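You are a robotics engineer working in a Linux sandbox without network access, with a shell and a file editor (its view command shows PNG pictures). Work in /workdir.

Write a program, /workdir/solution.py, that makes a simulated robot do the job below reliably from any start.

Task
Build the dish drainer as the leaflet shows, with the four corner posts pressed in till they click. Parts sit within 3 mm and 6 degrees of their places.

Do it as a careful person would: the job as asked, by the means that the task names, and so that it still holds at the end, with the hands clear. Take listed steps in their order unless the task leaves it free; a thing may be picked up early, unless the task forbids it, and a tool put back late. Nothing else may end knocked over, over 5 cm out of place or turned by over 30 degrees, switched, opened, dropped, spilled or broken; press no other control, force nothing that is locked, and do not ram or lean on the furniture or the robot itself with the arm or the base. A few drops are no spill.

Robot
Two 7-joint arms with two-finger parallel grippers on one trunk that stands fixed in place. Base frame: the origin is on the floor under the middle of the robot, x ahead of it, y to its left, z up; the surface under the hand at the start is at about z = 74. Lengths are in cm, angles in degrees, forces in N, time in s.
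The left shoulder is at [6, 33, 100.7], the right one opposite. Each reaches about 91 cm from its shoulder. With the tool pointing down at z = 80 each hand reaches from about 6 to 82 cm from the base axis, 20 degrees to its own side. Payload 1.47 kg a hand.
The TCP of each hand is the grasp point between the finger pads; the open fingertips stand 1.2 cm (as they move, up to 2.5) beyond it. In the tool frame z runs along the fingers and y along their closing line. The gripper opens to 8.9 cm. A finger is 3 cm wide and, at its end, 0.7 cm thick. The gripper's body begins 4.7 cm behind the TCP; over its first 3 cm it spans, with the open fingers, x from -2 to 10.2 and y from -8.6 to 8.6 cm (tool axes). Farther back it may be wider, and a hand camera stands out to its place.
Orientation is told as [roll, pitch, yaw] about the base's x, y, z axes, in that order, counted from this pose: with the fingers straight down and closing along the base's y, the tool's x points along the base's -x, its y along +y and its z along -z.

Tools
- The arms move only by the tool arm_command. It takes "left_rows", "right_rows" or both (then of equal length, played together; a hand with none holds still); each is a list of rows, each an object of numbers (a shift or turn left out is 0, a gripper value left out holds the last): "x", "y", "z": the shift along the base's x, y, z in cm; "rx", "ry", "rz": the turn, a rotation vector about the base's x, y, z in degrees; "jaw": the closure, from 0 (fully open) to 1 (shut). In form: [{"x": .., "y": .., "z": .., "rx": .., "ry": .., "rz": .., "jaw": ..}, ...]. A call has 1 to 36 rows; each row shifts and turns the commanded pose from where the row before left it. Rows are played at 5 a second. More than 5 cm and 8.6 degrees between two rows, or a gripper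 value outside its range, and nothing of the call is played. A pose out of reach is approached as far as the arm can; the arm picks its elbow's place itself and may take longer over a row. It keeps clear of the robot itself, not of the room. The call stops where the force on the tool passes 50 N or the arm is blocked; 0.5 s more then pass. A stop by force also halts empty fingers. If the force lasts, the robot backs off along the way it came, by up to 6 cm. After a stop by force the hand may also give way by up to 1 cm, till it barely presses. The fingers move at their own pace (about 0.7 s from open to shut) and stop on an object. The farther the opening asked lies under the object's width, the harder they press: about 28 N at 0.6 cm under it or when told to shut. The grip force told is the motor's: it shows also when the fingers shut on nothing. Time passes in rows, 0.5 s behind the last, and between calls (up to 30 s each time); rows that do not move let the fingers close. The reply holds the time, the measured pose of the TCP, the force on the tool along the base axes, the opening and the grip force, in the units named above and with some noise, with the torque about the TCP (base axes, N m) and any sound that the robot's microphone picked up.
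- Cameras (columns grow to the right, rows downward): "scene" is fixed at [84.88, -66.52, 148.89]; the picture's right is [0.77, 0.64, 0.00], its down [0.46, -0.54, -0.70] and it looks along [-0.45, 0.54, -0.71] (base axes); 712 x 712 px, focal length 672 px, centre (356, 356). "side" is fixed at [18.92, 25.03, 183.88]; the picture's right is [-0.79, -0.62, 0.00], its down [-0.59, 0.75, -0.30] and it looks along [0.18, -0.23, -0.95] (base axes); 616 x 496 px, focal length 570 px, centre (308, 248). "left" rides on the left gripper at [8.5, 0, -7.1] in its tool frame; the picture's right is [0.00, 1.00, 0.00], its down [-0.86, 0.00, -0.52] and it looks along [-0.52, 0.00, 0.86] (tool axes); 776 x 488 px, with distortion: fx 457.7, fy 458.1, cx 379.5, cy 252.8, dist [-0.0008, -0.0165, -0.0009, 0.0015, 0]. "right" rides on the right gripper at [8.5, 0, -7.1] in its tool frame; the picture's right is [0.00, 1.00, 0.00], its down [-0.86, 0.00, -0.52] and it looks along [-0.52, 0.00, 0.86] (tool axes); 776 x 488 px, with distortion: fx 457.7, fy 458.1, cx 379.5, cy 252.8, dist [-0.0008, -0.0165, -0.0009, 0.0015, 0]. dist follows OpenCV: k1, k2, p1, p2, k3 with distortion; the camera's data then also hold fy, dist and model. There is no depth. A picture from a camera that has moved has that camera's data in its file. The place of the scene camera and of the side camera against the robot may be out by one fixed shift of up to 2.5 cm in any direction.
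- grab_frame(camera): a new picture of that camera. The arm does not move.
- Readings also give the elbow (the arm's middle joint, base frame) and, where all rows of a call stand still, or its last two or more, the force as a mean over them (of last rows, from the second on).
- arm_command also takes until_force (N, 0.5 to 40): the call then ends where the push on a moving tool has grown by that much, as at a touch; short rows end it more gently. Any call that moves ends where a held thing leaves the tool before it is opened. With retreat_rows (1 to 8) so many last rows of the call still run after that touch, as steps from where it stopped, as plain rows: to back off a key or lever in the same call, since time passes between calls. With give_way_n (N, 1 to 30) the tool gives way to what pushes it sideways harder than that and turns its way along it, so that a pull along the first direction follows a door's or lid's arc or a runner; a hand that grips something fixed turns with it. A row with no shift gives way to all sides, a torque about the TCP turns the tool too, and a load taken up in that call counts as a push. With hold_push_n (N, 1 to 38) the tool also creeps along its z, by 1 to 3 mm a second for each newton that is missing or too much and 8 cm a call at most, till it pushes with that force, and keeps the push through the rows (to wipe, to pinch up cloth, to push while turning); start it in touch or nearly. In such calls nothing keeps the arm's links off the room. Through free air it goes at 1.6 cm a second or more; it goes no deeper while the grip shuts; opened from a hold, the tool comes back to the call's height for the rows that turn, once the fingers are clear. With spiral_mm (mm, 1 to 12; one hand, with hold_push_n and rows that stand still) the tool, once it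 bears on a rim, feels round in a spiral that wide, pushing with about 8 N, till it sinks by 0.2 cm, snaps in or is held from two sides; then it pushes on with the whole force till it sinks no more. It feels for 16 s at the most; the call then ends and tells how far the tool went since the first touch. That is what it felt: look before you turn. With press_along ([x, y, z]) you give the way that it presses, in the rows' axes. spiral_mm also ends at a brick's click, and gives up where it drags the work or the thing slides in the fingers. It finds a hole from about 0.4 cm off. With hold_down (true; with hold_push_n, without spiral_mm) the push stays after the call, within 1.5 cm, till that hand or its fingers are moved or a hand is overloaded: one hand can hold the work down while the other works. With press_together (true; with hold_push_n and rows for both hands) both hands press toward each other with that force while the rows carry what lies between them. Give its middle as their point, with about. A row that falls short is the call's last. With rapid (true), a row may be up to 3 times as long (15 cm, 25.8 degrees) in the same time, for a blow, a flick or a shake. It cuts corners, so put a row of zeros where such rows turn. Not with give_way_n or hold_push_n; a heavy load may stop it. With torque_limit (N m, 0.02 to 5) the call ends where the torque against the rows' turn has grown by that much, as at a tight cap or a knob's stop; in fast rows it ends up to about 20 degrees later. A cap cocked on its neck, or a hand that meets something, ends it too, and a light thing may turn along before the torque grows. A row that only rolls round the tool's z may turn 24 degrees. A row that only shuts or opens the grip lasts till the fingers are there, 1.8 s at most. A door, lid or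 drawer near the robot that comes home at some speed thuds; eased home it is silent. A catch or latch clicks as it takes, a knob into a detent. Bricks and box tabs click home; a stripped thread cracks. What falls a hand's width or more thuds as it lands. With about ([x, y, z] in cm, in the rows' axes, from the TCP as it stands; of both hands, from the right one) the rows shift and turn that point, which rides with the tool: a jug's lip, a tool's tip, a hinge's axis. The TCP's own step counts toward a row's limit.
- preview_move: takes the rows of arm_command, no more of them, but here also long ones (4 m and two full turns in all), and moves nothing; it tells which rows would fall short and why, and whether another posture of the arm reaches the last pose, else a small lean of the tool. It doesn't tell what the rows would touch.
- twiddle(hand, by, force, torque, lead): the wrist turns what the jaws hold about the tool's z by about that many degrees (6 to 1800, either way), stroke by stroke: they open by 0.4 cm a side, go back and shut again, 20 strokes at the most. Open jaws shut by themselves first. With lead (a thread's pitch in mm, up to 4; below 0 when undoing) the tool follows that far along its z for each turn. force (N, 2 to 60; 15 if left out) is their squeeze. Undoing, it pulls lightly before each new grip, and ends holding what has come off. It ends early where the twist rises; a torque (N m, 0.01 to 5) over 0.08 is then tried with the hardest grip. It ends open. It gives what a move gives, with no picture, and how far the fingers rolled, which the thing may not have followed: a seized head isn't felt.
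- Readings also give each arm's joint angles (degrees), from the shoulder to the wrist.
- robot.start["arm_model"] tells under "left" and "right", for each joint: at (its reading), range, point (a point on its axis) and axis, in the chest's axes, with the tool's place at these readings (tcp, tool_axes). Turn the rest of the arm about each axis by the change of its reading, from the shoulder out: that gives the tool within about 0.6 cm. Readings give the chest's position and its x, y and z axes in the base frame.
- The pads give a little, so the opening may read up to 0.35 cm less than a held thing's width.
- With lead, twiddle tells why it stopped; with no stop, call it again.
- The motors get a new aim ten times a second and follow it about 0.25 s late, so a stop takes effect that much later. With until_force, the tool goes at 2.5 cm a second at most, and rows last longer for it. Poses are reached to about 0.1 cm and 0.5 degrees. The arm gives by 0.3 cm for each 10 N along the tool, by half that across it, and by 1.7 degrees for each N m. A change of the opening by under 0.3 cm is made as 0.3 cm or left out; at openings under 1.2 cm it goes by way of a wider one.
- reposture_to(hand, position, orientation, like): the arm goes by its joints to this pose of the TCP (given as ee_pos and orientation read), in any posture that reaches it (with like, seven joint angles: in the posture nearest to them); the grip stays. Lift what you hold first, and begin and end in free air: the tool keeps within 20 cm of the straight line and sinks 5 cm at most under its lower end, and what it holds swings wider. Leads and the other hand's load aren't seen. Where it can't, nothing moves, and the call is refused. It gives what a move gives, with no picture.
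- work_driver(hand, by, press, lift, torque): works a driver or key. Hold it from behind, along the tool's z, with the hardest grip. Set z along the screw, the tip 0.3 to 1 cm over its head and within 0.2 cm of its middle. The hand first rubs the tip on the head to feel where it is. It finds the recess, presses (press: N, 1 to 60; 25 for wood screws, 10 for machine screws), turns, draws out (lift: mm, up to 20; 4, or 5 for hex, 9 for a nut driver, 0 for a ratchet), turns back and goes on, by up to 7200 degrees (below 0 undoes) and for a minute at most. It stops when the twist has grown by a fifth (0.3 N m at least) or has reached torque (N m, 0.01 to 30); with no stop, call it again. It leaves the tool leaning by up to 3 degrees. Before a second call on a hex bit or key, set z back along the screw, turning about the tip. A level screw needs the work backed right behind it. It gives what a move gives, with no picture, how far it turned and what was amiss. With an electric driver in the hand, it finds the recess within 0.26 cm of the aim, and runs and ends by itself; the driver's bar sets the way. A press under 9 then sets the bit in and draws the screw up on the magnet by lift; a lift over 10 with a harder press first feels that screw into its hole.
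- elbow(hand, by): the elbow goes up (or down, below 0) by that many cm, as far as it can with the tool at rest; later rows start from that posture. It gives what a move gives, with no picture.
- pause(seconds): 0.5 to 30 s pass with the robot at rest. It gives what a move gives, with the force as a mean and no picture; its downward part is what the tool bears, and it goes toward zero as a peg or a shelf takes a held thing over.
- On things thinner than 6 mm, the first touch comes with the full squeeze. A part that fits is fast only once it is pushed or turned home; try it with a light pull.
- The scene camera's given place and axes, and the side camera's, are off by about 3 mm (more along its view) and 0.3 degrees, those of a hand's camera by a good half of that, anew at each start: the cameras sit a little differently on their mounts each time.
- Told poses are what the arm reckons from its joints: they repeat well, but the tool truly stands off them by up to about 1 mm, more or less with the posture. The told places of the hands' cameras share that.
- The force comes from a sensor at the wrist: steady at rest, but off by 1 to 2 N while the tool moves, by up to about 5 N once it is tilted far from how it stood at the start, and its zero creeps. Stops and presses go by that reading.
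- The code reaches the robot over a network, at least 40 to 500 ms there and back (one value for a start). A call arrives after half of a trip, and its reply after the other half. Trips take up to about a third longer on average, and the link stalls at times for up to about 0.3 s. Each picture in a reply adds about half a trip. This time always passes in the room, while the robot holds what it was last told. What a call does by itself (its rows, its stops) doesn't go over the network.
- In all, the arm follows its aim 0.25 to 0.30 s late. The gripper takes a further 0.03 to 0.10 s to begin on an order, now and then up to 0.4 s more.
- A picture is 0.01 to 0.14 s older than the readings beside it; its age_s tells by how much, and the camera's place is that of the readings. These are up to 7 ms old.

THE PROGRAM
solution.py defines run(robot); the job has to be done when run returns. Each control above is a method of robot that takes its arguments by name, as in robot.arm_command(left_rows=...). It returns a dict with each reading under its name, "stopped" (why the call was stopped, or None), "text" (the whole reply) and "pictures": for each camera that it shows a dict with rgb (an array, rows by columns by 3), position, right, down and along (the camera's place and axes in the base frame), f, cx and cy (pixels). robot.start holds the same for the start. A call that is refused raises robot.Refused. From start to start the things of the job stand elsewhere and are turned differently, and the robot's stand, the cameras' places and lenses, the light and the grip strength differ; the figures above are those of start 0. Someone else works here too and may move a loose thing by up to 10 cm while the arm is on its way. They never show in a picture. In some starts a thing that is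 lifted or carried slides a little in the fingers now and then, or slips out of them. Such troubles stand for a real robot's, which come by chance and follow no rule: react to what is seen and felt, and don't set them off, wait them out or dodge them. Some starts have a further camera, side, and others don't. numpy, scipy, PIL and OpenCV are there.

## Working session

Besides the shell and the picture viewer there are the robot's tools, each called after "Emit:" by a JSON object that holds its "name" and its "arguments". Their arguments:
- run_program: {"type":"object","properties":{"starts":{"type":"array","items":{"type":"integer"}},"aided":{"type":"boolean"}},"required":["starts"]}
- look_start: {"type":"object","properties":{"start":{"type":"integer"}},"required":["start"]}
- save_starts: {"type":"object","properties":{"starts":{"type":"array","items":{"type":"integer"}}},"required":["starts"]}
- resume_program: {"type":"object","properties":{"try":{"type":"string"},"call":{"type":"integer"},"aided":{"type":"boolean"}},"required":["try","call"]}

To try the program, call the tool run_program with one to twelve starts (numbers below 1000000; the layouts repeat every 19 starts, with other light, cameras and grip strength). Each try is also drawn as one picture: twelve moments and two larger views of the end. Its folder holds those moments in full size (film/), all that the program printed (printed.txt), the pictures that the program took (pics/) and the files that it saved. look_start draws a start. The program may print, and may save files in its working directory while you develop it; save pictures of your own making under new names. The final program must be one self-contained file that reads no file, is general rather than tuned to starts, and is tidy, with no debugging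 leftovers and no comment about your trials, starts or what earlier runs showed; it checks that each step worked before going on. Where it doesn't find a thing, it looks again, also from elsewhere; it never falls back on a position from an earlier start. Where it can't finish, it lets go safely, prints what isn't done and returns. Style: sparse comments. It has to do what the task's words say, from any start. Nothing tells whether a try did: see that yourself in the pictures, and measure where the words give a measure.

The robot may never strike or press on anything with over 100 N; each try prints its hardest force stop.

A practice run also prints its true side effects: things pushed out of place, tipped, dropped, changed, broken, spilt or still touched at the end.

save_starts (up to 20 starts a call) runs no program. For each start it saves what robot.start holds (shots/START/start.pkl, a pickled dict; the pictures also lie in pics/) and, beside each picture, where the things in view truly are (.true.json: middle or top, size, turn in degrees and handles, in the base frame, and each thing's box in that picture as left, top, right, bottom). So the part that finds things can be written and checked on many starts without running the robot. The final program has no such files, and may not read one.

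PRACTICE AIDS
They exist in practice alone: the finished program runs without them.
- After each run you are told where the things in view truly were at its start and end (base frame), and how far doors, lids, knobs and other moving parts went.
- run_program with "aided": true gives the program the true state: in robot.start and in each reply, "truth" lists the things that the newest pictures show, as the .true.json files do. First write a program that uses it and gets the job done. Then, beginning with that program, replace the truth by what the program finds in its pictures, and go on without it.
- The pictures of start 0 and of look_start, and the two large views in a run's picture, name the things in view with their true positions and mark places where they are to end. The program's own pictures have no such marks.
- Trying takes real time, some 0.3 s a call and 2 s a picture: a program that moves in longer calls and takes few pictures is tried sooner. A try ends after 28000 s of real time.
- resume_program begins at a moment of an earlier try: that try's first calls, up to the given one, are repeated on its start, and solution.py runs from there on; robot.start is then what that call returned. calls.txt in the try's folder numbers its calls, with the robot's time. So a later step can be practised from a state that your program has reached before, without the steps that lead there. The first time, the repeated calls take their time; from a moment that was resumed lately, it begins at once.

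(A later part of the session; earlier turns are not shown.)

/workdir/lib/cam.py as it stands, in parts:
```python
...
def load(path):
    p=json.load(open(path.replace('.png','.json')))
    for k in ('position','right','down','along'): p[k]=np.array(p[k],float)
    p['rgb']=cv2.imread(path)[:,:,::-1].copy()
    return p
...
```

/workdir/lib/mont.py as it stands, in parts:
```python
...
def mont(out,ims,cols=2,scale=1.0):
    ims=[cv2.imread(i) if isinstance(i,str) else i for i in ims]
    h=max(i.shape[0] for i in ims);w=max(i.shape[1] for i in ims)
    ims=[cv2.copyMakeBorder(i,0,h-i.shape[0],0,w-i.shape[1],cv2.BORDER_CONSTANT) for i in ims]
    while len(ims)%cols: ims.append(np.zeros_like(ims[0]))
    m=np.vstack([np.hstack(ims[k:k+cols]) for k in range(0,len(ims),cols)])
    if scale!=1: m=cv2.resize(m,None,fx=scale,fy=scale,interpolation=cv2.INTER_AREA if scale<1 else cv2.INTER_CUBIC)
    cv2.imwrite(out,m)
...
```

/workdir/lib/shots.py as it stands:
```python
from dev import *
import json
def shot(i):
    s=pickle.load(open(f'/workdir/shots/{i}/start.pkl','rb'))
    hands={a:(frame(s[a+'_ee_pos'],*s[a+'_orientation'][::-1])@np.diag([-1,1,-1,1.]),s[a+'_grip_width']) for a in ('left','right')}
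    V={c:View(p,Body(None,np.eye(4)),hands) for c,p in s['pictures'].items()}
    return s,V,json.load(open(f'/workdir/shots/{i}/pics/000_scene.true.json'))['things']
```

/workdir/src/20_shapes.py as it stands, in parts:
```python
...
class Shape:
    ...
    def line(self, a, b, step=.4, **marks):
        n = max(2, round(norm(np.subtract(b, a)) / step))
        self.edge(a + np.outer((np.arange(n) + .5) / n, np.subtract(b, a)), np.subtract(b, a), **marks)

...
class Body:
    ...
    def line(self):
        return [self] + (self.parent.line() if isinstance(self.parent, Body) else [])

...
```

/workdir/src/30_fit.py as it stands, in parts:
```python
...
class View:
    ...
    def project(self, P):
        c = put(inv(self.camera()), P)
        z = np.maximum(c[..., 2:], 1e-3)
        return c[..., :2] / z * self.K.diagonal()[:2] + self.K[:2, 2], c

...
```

```bash
cd /workdir; cat solution.py; cat t1.py t2.py; cat lib/mont.py; ls start0/pics shots/0 shots/0/pics; cat shots/0/pics/000_scene.true.json | head -c 3000
```

```text
import numpy as np, cv2, pickle
from scipy.spatial.transform import Rotation as Rot
R0 = np.diag([-1., 1., -1.])
def ori(yaw=0., pitch=0., roll=0.):
    return Rot.from_euler('xyz', [roll, pitch, yaw], degrees=True).as_matrix() @ R0
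class Arm:
    def __init__(s, robot, side):
        s.robot, s.side = robot, side
        s.take(robot.start); s.cp = s.p.copy(); s.ca = np.array(robot.start[side+'_orientation'][::-1],float)
    def take(s, r):
        s.r = r
        s.p = np.array(r[s.side + '_ee_pos'], float)
        s.R = Rot.from_euler('xyz', r[s.side + '_orientation'], degrees=True).as_matrix() @ R0
        s.f = np.array(r[s.side + '_contact_force']); s.w = r[s.side + '_grip_width']
    def rows(s, p, a=None, step=4.5):
        a = s.ca if a is None else np.r_[a,0,0][:3].astype(float)
        d = np.array(p, float) - s.cp
        n = int(max(1, np.ceil(np.linalg.norm(d) / step), np.ceil(np.linalg.norm(a-s.ca) / 8)))
        out=[]
        for i in range(n):
            rv=Rot.from_matrix(ori(*(s.ca+(a-s.ca)*(i+1)/n))@ori(*(s.ca+(a-s.ca)*i/n)).T).as_rotvec(degrees=True)
            out.append(dict(zip(('x', 'y', 'z', 'rx', 'ry', 'rz'), map(float, np.r_[d/n, rv]))))
        s.cp, s.ca = np.array(p, float), a
        return out
    def cmd(s, rows, **k):
        for i in range(0, len(rows), 36):
            r = s.robot.arm_command(**{s.side + '_rows': rows[i:i + 36]}, **k); s.take(r)
        return r
    def go(s, p, a=None, step=4.5, **k):
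        r = s.cmd(s.rows(p, a, step), **k)
        print(s.side, 'go', np.round(p, 2), s.ca,'->', s.p, r[s.side + '_orientation'], s.f, r['stopped'], r[s.side+'_joint angles'])
        if np.linalg.norm(s.p-s.cp)>0.6 or r['stopped']:
            print('SHORT',r['text'][-300:]); s.cp=s.p.copy()
        return r
    def jaw(s, w):
        r=s.cmd([{'jaw': float(np.clip(1 - w / 8.9, 0, 1))}]); print('jaw',w,s.w,r[s.side+'_grip_force'],s.f); return r
    def cam(s,c,yaw,pitch=0):
        s.go(np.array(c)-ori(yaw,pitch)@np.array([8.5,0,-7.1]),(yaw,pitch))
    def see(s,t,d,yaw,pitch=0):
        s.cam(np.array(t)-d*ori(yaw,pitch)@np.array([-.517,0,.856]),yaw,pitch)
LOG=[]
def snap(A,tag,*arms):
    p = A.robot.grab_frame(camera=A.side)['pictures'][A.side]
    LOG.append(dict(tag=tag,side=A.side,pic=p,arms={a.side:(a.p,a.R,a.w) for a in (A,)+arms}))
def dump(): pickle.dump(LOG,open('log.pkl','wb'))
def run(robot):
    L,R=Arm(robot,'left'),Arm(robot,'right')
    B=np.array([44.8,-9.2,75.])
    try:
        L.go([40,35,105],(60,))
        for yaw in (0,-90,-180,-270):
            R.see(B,27,yaw); snap(R,'base')
            for o in ((0,-7,0),(0,7,0)):
                R.see(B+o,20,yaw); snap(R,'base')
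        R.go([42,-35,100],(-270,))
        for yaw in (-270,-180,-90,-20):
            R.see([43,-40,77],30,yaw); snap(R,'rb')
            R.see([38,-36,77],24,yaw); snap(R,'rb')
        R.see([41,-58,80],20,-40); snap(R,'holder')
        R.see([41,-58,80],20,-78,20); snap(R,'holder')
        R.see([41,-58,80],20,-168,20); snap(R,'holder')
        R.go([40,-45,105],(-90,))
        for yaw in (60,150,240):
            L.see(B,27,yaw); snap(L,'base')
        for yaw in (270,180,90):
            L.see([48,22,78],28,yaw); snap(L,'lb')
        L.see([48.8,37.6,75],22,90); snap(L,'run')
        L.see([24.5,28.2,75],22,180); snap(L,'run')
        L.see([48.8,37.6,75],22,270); snap(L,'run')
        # gripper outline
        L.see([45,-15,103],30,270,-50)
        for yaw in (-90,-180):
            R.go([45,-15,97],(yaw,))
            for w in (8.9,6,3,1.4,0):
                R.jaw(w); snap(L,'grip',R)
        R.go([45,-30,97],(-90,))
        L.see([45,-15,94],20,270,-50)
        def show(tag,p,yaw,w,yaws):
            R.jaw(w); R.go([p[0],p[1],97],(yaw,)); R.go([p[0],p[1],p[2]+4]); snap(R,'pre '+tag); R.go(p,step=1.5); R.jaw(0); snap(R,'grasp '+tag)
            R.go([p[0],p[1],p[2]+3],step=1);R.go([p[0],p[1],97]); snap(R,'held '+tag)
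            for y in yaws:
                R.go([45,-15,97],(y,)); snap(L,tag,R)
            R.go([p[0],p[1],97],(yaw,)); R.go([p[0],p[1],p[2]+3]); R.go(p,step=.5,until_force=8); R.jaw(w); R.go([p[0],p[1],97])
        show('post',[47,-29.5,82.3],-90,3.5,(-90,-180))
        show('peg',[47,-34.7,82.0],-90,3.5,(-90,-180))
        show('div',[36.1,-41.3,85.7],-90,3,(-90,-180))
        R.go([45,-30,97],(-90,)); L.go([45,10,102],(180,))
        L.jaw(2.5); p=[48.0,11.3,84.6]
        L.go([48,11.3,89],(175,)); snap(L,'pre hoop'); L.go(p,step=1.5); L.jaw(0); snap(L,'grasp hoop'); L.go([48,11.3,88],step=1); L.go([48,11.3,98]); snap(L,'held hoop')
        R.see([48,11.3,93],22,-270,-50); snap(R,'hoop',L)
        L.go([48,11.3,98],(90,)); snap(R,'hoop',L); L.go([48,11.3,98],(175,))
        L.go([48,11.3,88]); L.go(p,step=.5,until_force=8); L.jaw(2.5); L.go([48,11.3,98])
    finally:
        dump()
import sys; sys.path.insert(0,'lib')
from shots import *
import time
for i in range(19):
    s,V,T=shot(i); t=time.time()
    vs=[V['left'],V['right']]
    top=TopView(vs,(56,0),(34,36),[])
    c=propose(top,'base',[frame((0,0,74))],np.arange(-110,-69,2.),count=2)
    b=Body('base',c[0][1]); r=fit(vs,[b],[Free(b,(.5,.5,.05),(.05,.05,2))]+[Free(v.lens,.2,.2) for v in vs],[b],.5)
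    print(i,np.round([x[0] for x in c],2),b.local[:2,3]-T[0]['centre'][:2],round(yaw_of(b.local)-T[0]['yaw'],1),np.round(r[b],2),round(time.time()-t,1))
import sys; sys.path.insert(0,'lib')
import pickle,cv2,numpy as np
from mont import mont
from cam import *
L=pickle.load(open('runs/003_start16/log.pkl','rb'))
def crop(p,P,r,z,g=.6):
    u,v=proj(p,P)[0].astype(int); im=p['rgb'][max(0,v-r):v+r,max(0,u-r):u+r,::-1]
    return cv2.resize((255*(im/255.)**g).astype(np.uint8),None,fx=z,fy=z,interpolation=cv2.INTER_CUBIC)
def tool(i,a,q): p,R,w=L[i]['arms'][a]; return p+R@np.array(q)
h=load('runs/002_start0/pics/048_right.png'); h2=load('runs/002_start0/pics/039_right.png');h3=load('runs/002_start0/pics/046_right.png')
ims=[crop(L[45]['pic'],tool(45,'right',(0,0,7)),30,6),crop(L[50]['pic'],tool(50,'right',(0,0,6)),30,6),crop(L[60]['pic'],tool(60,'left',(4,0,9.3)),30,6),crop(L[60]['pic'],tool(60,'left',(-4,0,9.3)),30,6),crop(L[46]['pic'],tool(46,'right',(0,0,0)),30,6,.45),
 crop(h,(54.4,-36,82.5),90,2,.45),crop(h2,(54.4,-36,82.5),60,3,.45),crop(h3,(54.4,-36,83.5),60,3,.45),crop(L[22]['pic'],(41.2,-58.1,82),90,2,.45),crop(L[45]['pic'],(36.1,-41.3,80),60,3)]
mont('v/a.png',ims,5)
import sys,cv2,numpy as np
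def mont(out,ims,cols=2,scale=1.0):
    ims=[cv2.imread(i) if isinstance(i,str) else i for i in ims]
    h=max(i.shape[0] for i in ims);w=max(i.shape[1] for i in ims)
    ims=[cv2.copyMakeBorder(i,0,h-i.shape[0],0,w-i.shape[1],cv2.BORDER_CONSTANT) for i in ims]
    while len(ims)%cols: ims.append(np.zeros_like(ims[0]))
    m=np.vstack([np.hstack(ims[k:k+cols]) for k in range(0,len(ims),cols)])
    if scale!=1: m=cv2.resize(m,None,fx=scale,fy=scale,interpolation=cv2.INTER_AREA if scale<1 else cv2.INTER_CUBIC)
    cv2.imwrite(out,m)
if __name__=='__main__':
    mont(sys.argv[1],sys.argv[4:],int(sys.argv[2]),float(sys.argv[3]))
shots/0:
pics
start.pkl

shots/0/pics:
000_left.json
000_left.png
000_left.true.json
000_right.json
000_right.png
000_right.true.json
000_scene.json
000_scene.png
000_scene.true.json
000_side.json
000_side.png
000_side.true.json

start0/pics:
000_left.json
000_left.png
000_right.json
000_right.png
000_scene.json
000_scene.png
000_side.json
000_side.png
{"time_s": 0.0, "things": [{"name": "drainer base", "centre": [49.5, -2.0, 75.2], "size": [28.0, 20.0, 2.5], "yaw": -91.0, "tilt": 0, "foot_top_z": [74.0, 76.5], "box": [336, 289, 541, 450]}, {"name": "hoop runner", "centre": [53.4, 44.5, 75.4], "size": [17.6, 2.0, 1.6], "yaw": -157.0, "tilt": 7, "foot_top_z": [74.0, 76.7], "box": [551, 221, 648, 252]}, {"name": "hoop runner", "centre": [39.9, 25.9, 75.8], "size": [17.6, 2.0, 1.6], "yaw": -117.0, "tilt": 0, "foot_top_z": [75.0, 76.6], "box": [440, 235, 530, 270]}, {"name": "plate hoop", "centre": [55.4, 38.2, 79.4], "size": [0.6, 8.7, 8.4], "yaw": -91.0, "tilt": 0, "foot_top_z": [75.2, 83.6], "box": [575, 216, 622, 256]}, {"name": "plate hoop", "centre": [55.3, 34.1, 79.4], "size": [0.6, 8.7, 8.4], "yaw": -91.0, "tilt": 0, "foot_top_z": [75.2, 83.6], "box":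 [564, 226, 612, 267]}, {"name": "plate hoop", "centre": [55.3, 30.0, 79.4], "size": [0.6, 8.7, 8.4], "yaw": -91.0, "tilt": 0, "foot_top_z": [75.2, 83.6], "box": [552, 236, 601, 278]}, {"name": "plate hoop", "centre": [55.2, 25.9, 79.4], "size": [0.6, 8.7, 8.4], "yaw": -91.0, "tilt": 0, "foot_top_z": [75.2, 83.6], "box": [540, 247, 589, 290]}, {"name": "plate hoop", "centre": [55.1, 21.8, 79.4], "size": [0.6, 8.7, 8.4], "yaw": -91.0, "tilt": 0, "foot_top_z": [75.2, 83.6], "box": [528, 258, 577, 302]}, {"name": "plate hoop", "centre": [55.0, 17.7, 79.4], "size": [0.6, 8.7, 8.4], "yaw": -91.0, "tilt": 0, "foot_top_z": [75.2, 83.6], "box": [515, 270, 565, 314]}, {"name": "side rail", "centre": [48.1, -47.0, 75.7], "size": [27.0, 1.8, 1.4], "yaw": -2.0, "tilt": 0, "foot_top_z": [75.0, 76.4], "box": [140, 489, 301, 643]}, {"name": "side rail", "centre": [48.3, -42.2, 75.7], "size": [27.0, 1.8, 1.4], "yaw": -2.0, "tilt": 0, "foot_top_z": [75.0, 76.4], "box": [170, 466, 330, 612]}, {"name": "cup peg", "centre": [38.1, -29.0, 78.6], "size": [1.3, 1.3, 6.4], "yaw": -92.0, "tilt": 0, "foot_top_z": [75.4, 81.8], "box": [255, 396, 268, 427]}, {"name": "cup peg", "centre": [45.1, -29.2, 78.6], "size": [1.3, 1.3, 6.4], "yaw": -92.0, "tilt": 0, "foot_top_z": [75.4, 81.8], "box": [291, 423, 304, 454]}, {"name": "cup peg", "centre": [52.1, -29.4, 78.6], "size": [1.3, 1.3, 6.4], "yaw": -92.0, "tilt": 0, "foot_top_z": [75.4, 81.8], "box": [331, 452, 342, 483]}, {"name": "cup peg", "centre": [59.1, -29.6, 78.6], "size": [1.3, 1.3, 6.4], "yaw": -92.0, "tilt": 0, "foot_top_z": [75.4, 81.8], "box": [373, 483, 384, 514]}, {"name": "cutlery holder", "centre": [54.4, -36.0, 79.2], "size": [5.0, 8.5, 8.5], "yaw": -92.0, "tilt": 0, "foot_top_z": [75.0, 83.5], "box": [274, 461, 353, 562]}]}
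```

View /workdir/start0/pics/000_scene.png

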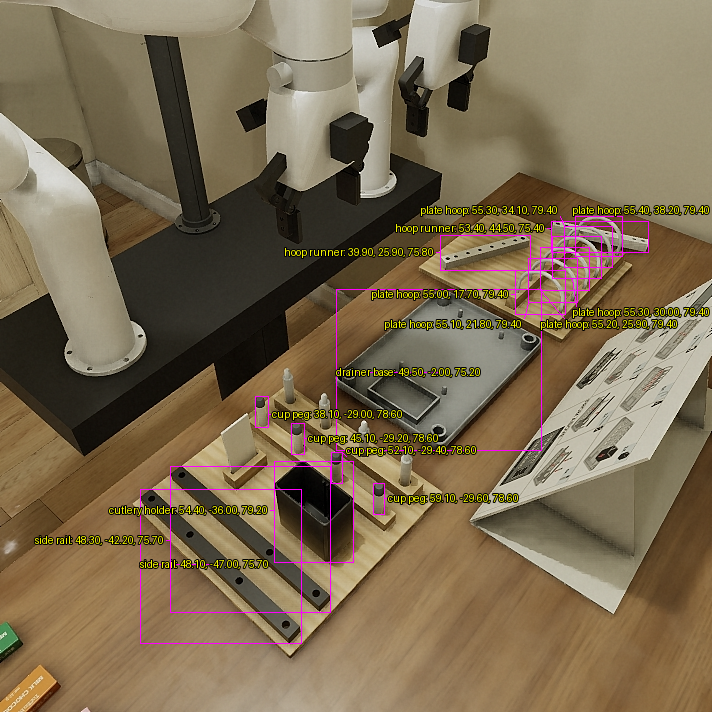

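View /workdir/shots/0/pics/000_left.png

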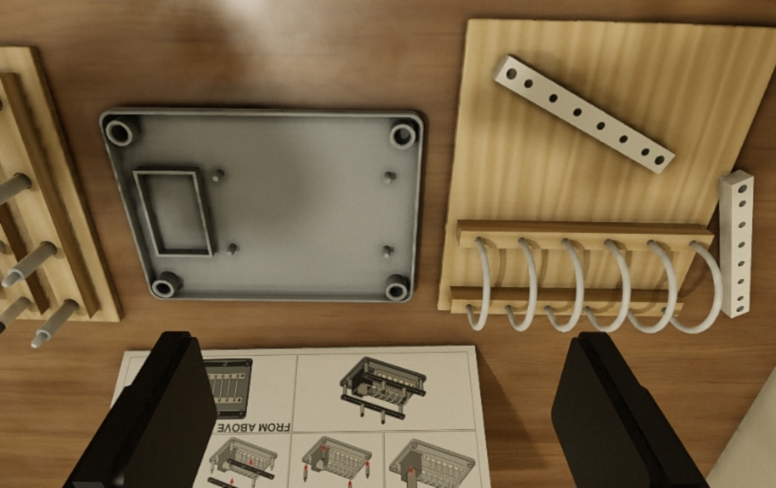

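```bash
cd /workdir; cat > t1.py <<'E'
import sys; sys.path.insert(0,'lib')
from shots import *
ims=[]
for i in (0,3,9,12,16,18):
    s,V,T=shot(i); b=T[0]['centre']
    g=np.dstack(np.meshgrid(np.arange(-30,60,.25)+b[0],np.arange(-80,80,.25)+b[1],indexing='ij')+(np.full((360,640),74.),))
    v=V['scene']; uv,c=v.project(g); uv=uv.astype(np.float32)
    im=cv2.remap(s['pictures']['scene']['rgb'][...,::-1].copy(),uv[...,0],uv[...,1],cv2.INTER_LINEAR)
    for y in (50,60,70): cv2.line(im,(int((y+80)*4),0),(int((y+80)*4),360),(0,255,255),1)
    for x in (-20,18): cv2.line(im,(0,int((x+30)*4)),(640,int((x+30)*4)),(0,255,255),1)
    cv2.putText(im,f'{i} {b[:2]} {T[0]["yaw"]}',(5,350),0,.5,(255,255,255))
    ims.append(im)
mont('v/a.png',ims,2)
E
python t1.py
```

```text
(no output)
```

View /workdir/v/a.png

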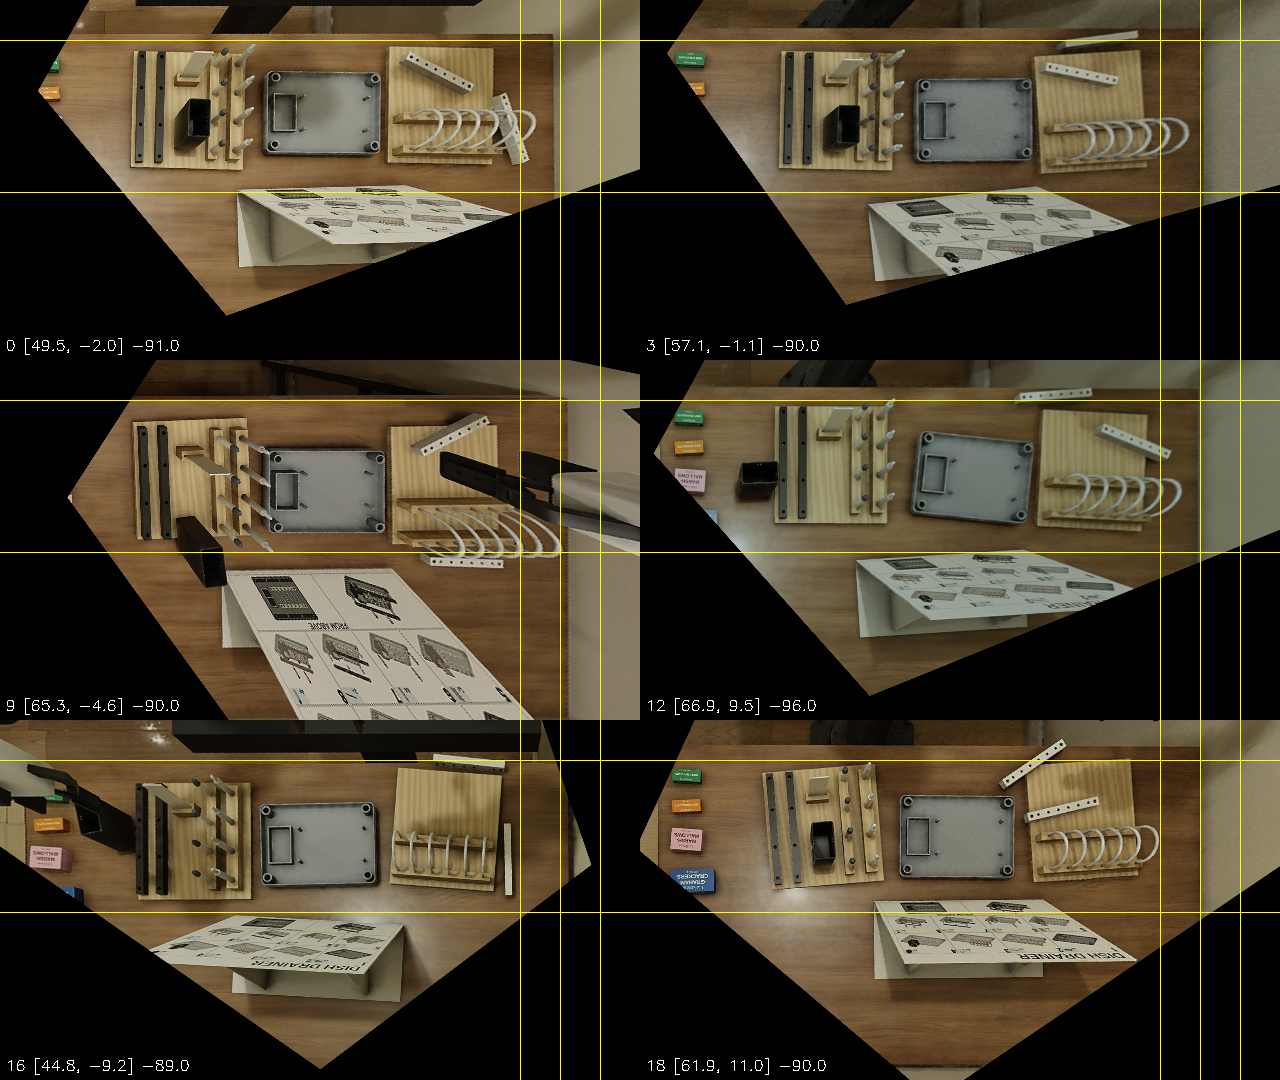

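```bash
cd /workdir; cat > t1.py <<'E'
import sys; sys.path.insert(0,'lib')
from shots import *
ims=[]
for i in range(19):
    s,V,T=shot(i)
    if i<3: print(s['chest position'],s['chest axes'],s['arm_model']['left'] if i==0 else '', [k for k in s if k not in('pictures',)] if i==0 else '')
    else: print(s['chest position'],s['chest axes'][0],end=' ')
for i in (0,3,9,12,16,18):
    s,V,T=shot(i); b=T[0]['centre']
    g=np.dstack(np.meshgrid(np.arange(-150,100,.7),np.arange(-20,200,.7),indexing='ij')); g=np.dstack([g,0*g[...,0]])
    im=0
    for cam in ('scene','side'):
        v=V[cam]; uv,c=v.project(g); uv=uv.astype(np.float32)
        a=cv2.remap(s['pictures'][cam]['rgb'][...,::-1].copy(),uv[...,0],uv[...,1],cv2.INTER_LINEAR)
        im=np.where(a>0,a,im).astype(np.uint8) if cam=='scene' else np.where(im>0,im,a).astype(np.uint8)
    for y in (50,75,100,125): cv2.line(im,(int((y+20)/.7),0),(int((y+20)/.7),360),(0,255,255),1)
    cv2.putText(im,f'{i} {b[:2]}',(5,350),0,.5,(255,255,255))
    ims.append(im)
mont('v/a.png',ims,3)
E
python t1.py
```

```text
[-0.01, 0.0, 100.71] [[1.0, 0.0004, 0.0], [-0.0004, 1.0, 0.0], [0.0, 0.0, 1.0]] {'at': [37.97, -14.3, -0.63, 113.08, -0.15, 81.19, -142.6], 'range': [[-175.0, 175.0], [-116.0, 118.0], [-175.0, 175.0], [-3.0, 181.0], [-175.0, 175.0], [-95.0, 178.0], [-175.0, 175.0]], 'point': [[6.0, 33.0, 0.0], [6.0, 33.0, 0.0], [0.29, 37.45, 28.39], [4.34, 34.37, 29.69], [32.19, 13.12, 32.12], [32.19, 13.12, 32.12], [38.23, 8.5, 22.42]], 'axis': [[0.0, 0.0, -1.0], [0.6153, 0.7883, 0.0], [0.1947, -0.152, -0.969], [0.6068, 0.7948, -0.0027], [-0.7853, 0.6, 0.1527], [0.6071, 0.7946, -0.0001], [-0.0003, 0.0003, 1.0]], 'slides': [False, False, False, False, False, False, False], 'tcp': [38.23, 8.49, 7.44], 'tool_axes': [[-1.0, -0.0003, -0.0003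], [-0.0003, 1.0, -0.0003], [0.0003, -0.0003, -1.0]]} ['stopped', 'text', 'time', 'left_ee_pos', 'left_orientation', 'left_contact_force', 'left_moment', 'left_grip_width', 'left_grip_force', 'left_joint angles', 'left_elbow', 'right_ee_pos', 'right_orientation', 'right_contact_force', 'right_moment', 'right_grip_width', 'right_grip_force', 'right_joint angles', 'right_elbow', 'chest position', 'chest axes', 'arm_model']
[0.0, -0.0, 100.7] [[1.0, 0.0004, 0.0], [-0.0004, 1.0, 0.0], [0.0, 0.0, 1.0]]  
[-0.0, -0.0, 100.72] [[1.0, 0.0, 0.0], [0.0, 1.0, 0.0], [0.0, 0.0, 1.0]]  
[0.01, 0.01, 100.72] [1.0, 0.0004, 0.0] [-0.01, 0.01, 100.71] [1.0, 0.0004, 0.0] [-0.0, 0.0, 100.69] [1.0, 0.0004, 0.0] [-0.0, -0.0, 100.71] [1.0, 0.0004, 0.0] [-0.0, -0.01, 100.69] [1.0, 0.0, 0.0] [-0.0, -0.01, 100.7] [1.0, 0.0004, 0.0] [-0.02, 0.01, 100.71] [1.0, 0.0004, 0.0] [-0.01, 0.02, 100.7] [1.0, 0.0004, 0.0] [0.01, -0.02, 100.7] [1.0, 0.0004, 0.0] [-0.01, -0.0, 100.71] [1.0, 0.0004, 0.0] [-0.0, -0.0, 100.72] [1.0, 0.0004, 0.0] [0.01, -0.0, 100.7] [1.0, 0.0004, 0.0] [-0.01, 0.01, 100.72] [1.0, 0.0, 0.0] [0.0, -0.02, 100.71] [1.0, 0.0004, 0.0] [-0.01, -0.0, 100.69] [1.0, 0.0004, 0.0] [-0.0, -0.0, 100.7] [1.0, 0.0, 0.0] 
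```

View /workdir/v/a.png

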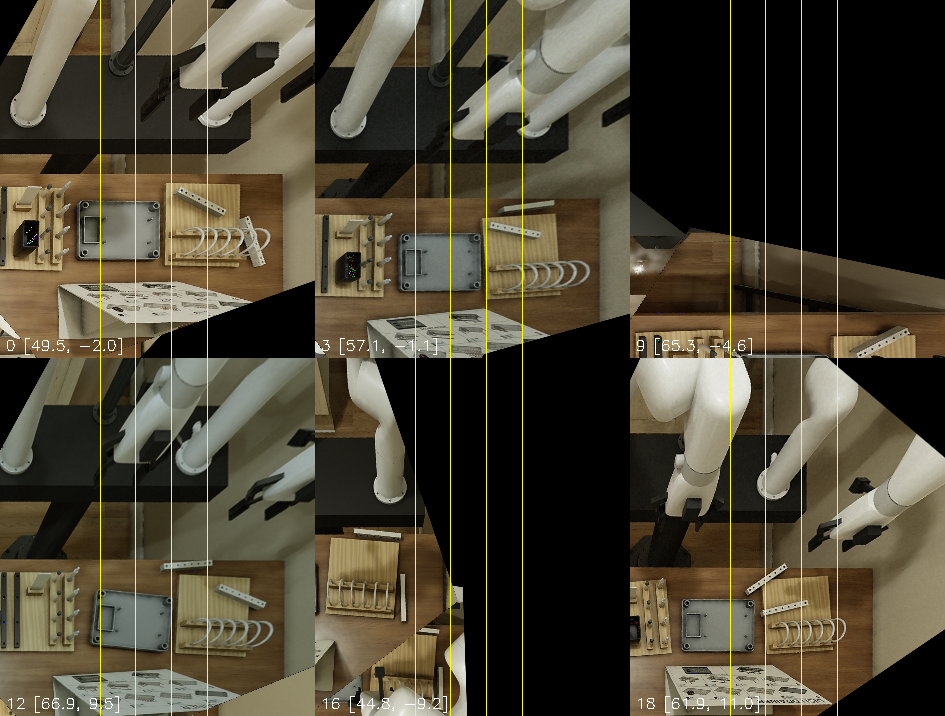

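```bash
cd /workdir; grep -m12 '^jaw' runs/003_start16/printed.txt; head -5 runs/003_start16/calls.txt; ls runs/003_start16 runs/003_start16/pics | head -24; python - <<'E'
import pickle
s=pickle.load(open('shots/0/start.pkl','rb'))
print(s['text'][:1500]); p=s['pictures']['left']; print({k:v for k,v in p.items() if k!='rgb'})
E
```

```text
jaw 8.9 8.88 0.1 [ 0.1 -0.1 -0.4]
jaw 6 6.01 0.0 [-0.1 -0.1 -0.5]
jaw 3 3.0 0.0 [ 0.  -0.2 -0.4]
jaw 1.4 1.39 0.1 [ 0.1 -0.1 -0.5]
jaw 0 0.0 21.5 [ 0.  -0.1 -0.5]
jaw 8.9 8.88 0.0 [ 0.  -0.3 -0.4]
jaw 6 5.97 0.0 [ 0.1 -0.4 -0.2]
jaw 3 2.97 0.1 [-0.2 -0.4 -0.2]
jaw 1.4 1.35 0.1 [ 0.  -0.3 -0.3]
jaw 0 0.0 21.1 [ 0.1 -0.4 -0.3]
jaw 3.5 3.46 0.1 [ 0.  -0.1 -0.2]
jaw 0 1.39 26.1 [ 0.  -0.2 -0.2]
1 2.4 s arm_command
2 5.0 s arm_command
3 5.1 s grab_frame
4 6.5 s arm_command
5 6.6 s grab_frame
runs/003_start16:
calls.txt
film
film.png
log.pkl
pics
printed.txt
solution.py

runs/003_start16/pics:
000_left.json
000_left.png
000_right.json
000_right.png
000_scene.json
000_scene.png
000_side.json
000_side.png
003_right.json
003_right.png
006_right.json
006_right.png
008_right.json
008_right.png
time: 0.0
left_ee_pos: [38.24, 8.5, 108.13]
left_orientation: [0.0, 0.0, 0.0]
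left_contact_force: [0.0, 0.0, 0.0]
left_moment: [0.0, 0.0, 0.0]
left_grip_width: 8.88
left_grip_force: 0.1
left_joint angles: [38.0, -14.3, -0.6, 113.1, -0.2, 81.2, -142.6]
left_elbow: [4.3, 34.4, 130.41]
right_ee_pos: [41.94, -19.57, 108.04]
right_orientation: [-0.1, 0.0, 0.1]
right_contact_force: [0.0, 0.0, 0.0]
right_moment: [0.0, 0.0, 0.0]
right_grip_width: 8.88
right_grip_force: 0.1
right_joint angles: [81.1, -29.9, -46.2, 116.0, -21.2, 86.0, -139.5]
right_elbow: [8.0, -44.91, 127.89]
chest position: [-0.01, 0.0, 100.71]
chest axes: [[1.0, 0.0004, 0.0], [-0.0004, 1.0, 0.0], [0.0, 0.0, 1.0]]
{'position': array([ 29.74,   8.57, 115.18]), 'right': array([ 4.0e-04,  1.0e+00, -1.2e-03]), 'down': array([8.56e-01, 3.00e-04, 5.17e-01]), 'along': array([ 0.517 , -0.0012, -0.856 ]), 'f': 457.7, 'cx': 379.5, 'cy': 252.8, 'fy': 458.1, 'dist': array([-0.0008, -0.0165, -0.0009,  0.0015,  0.    ]), 'model': 'radial', 'age_s': 0.044}
```

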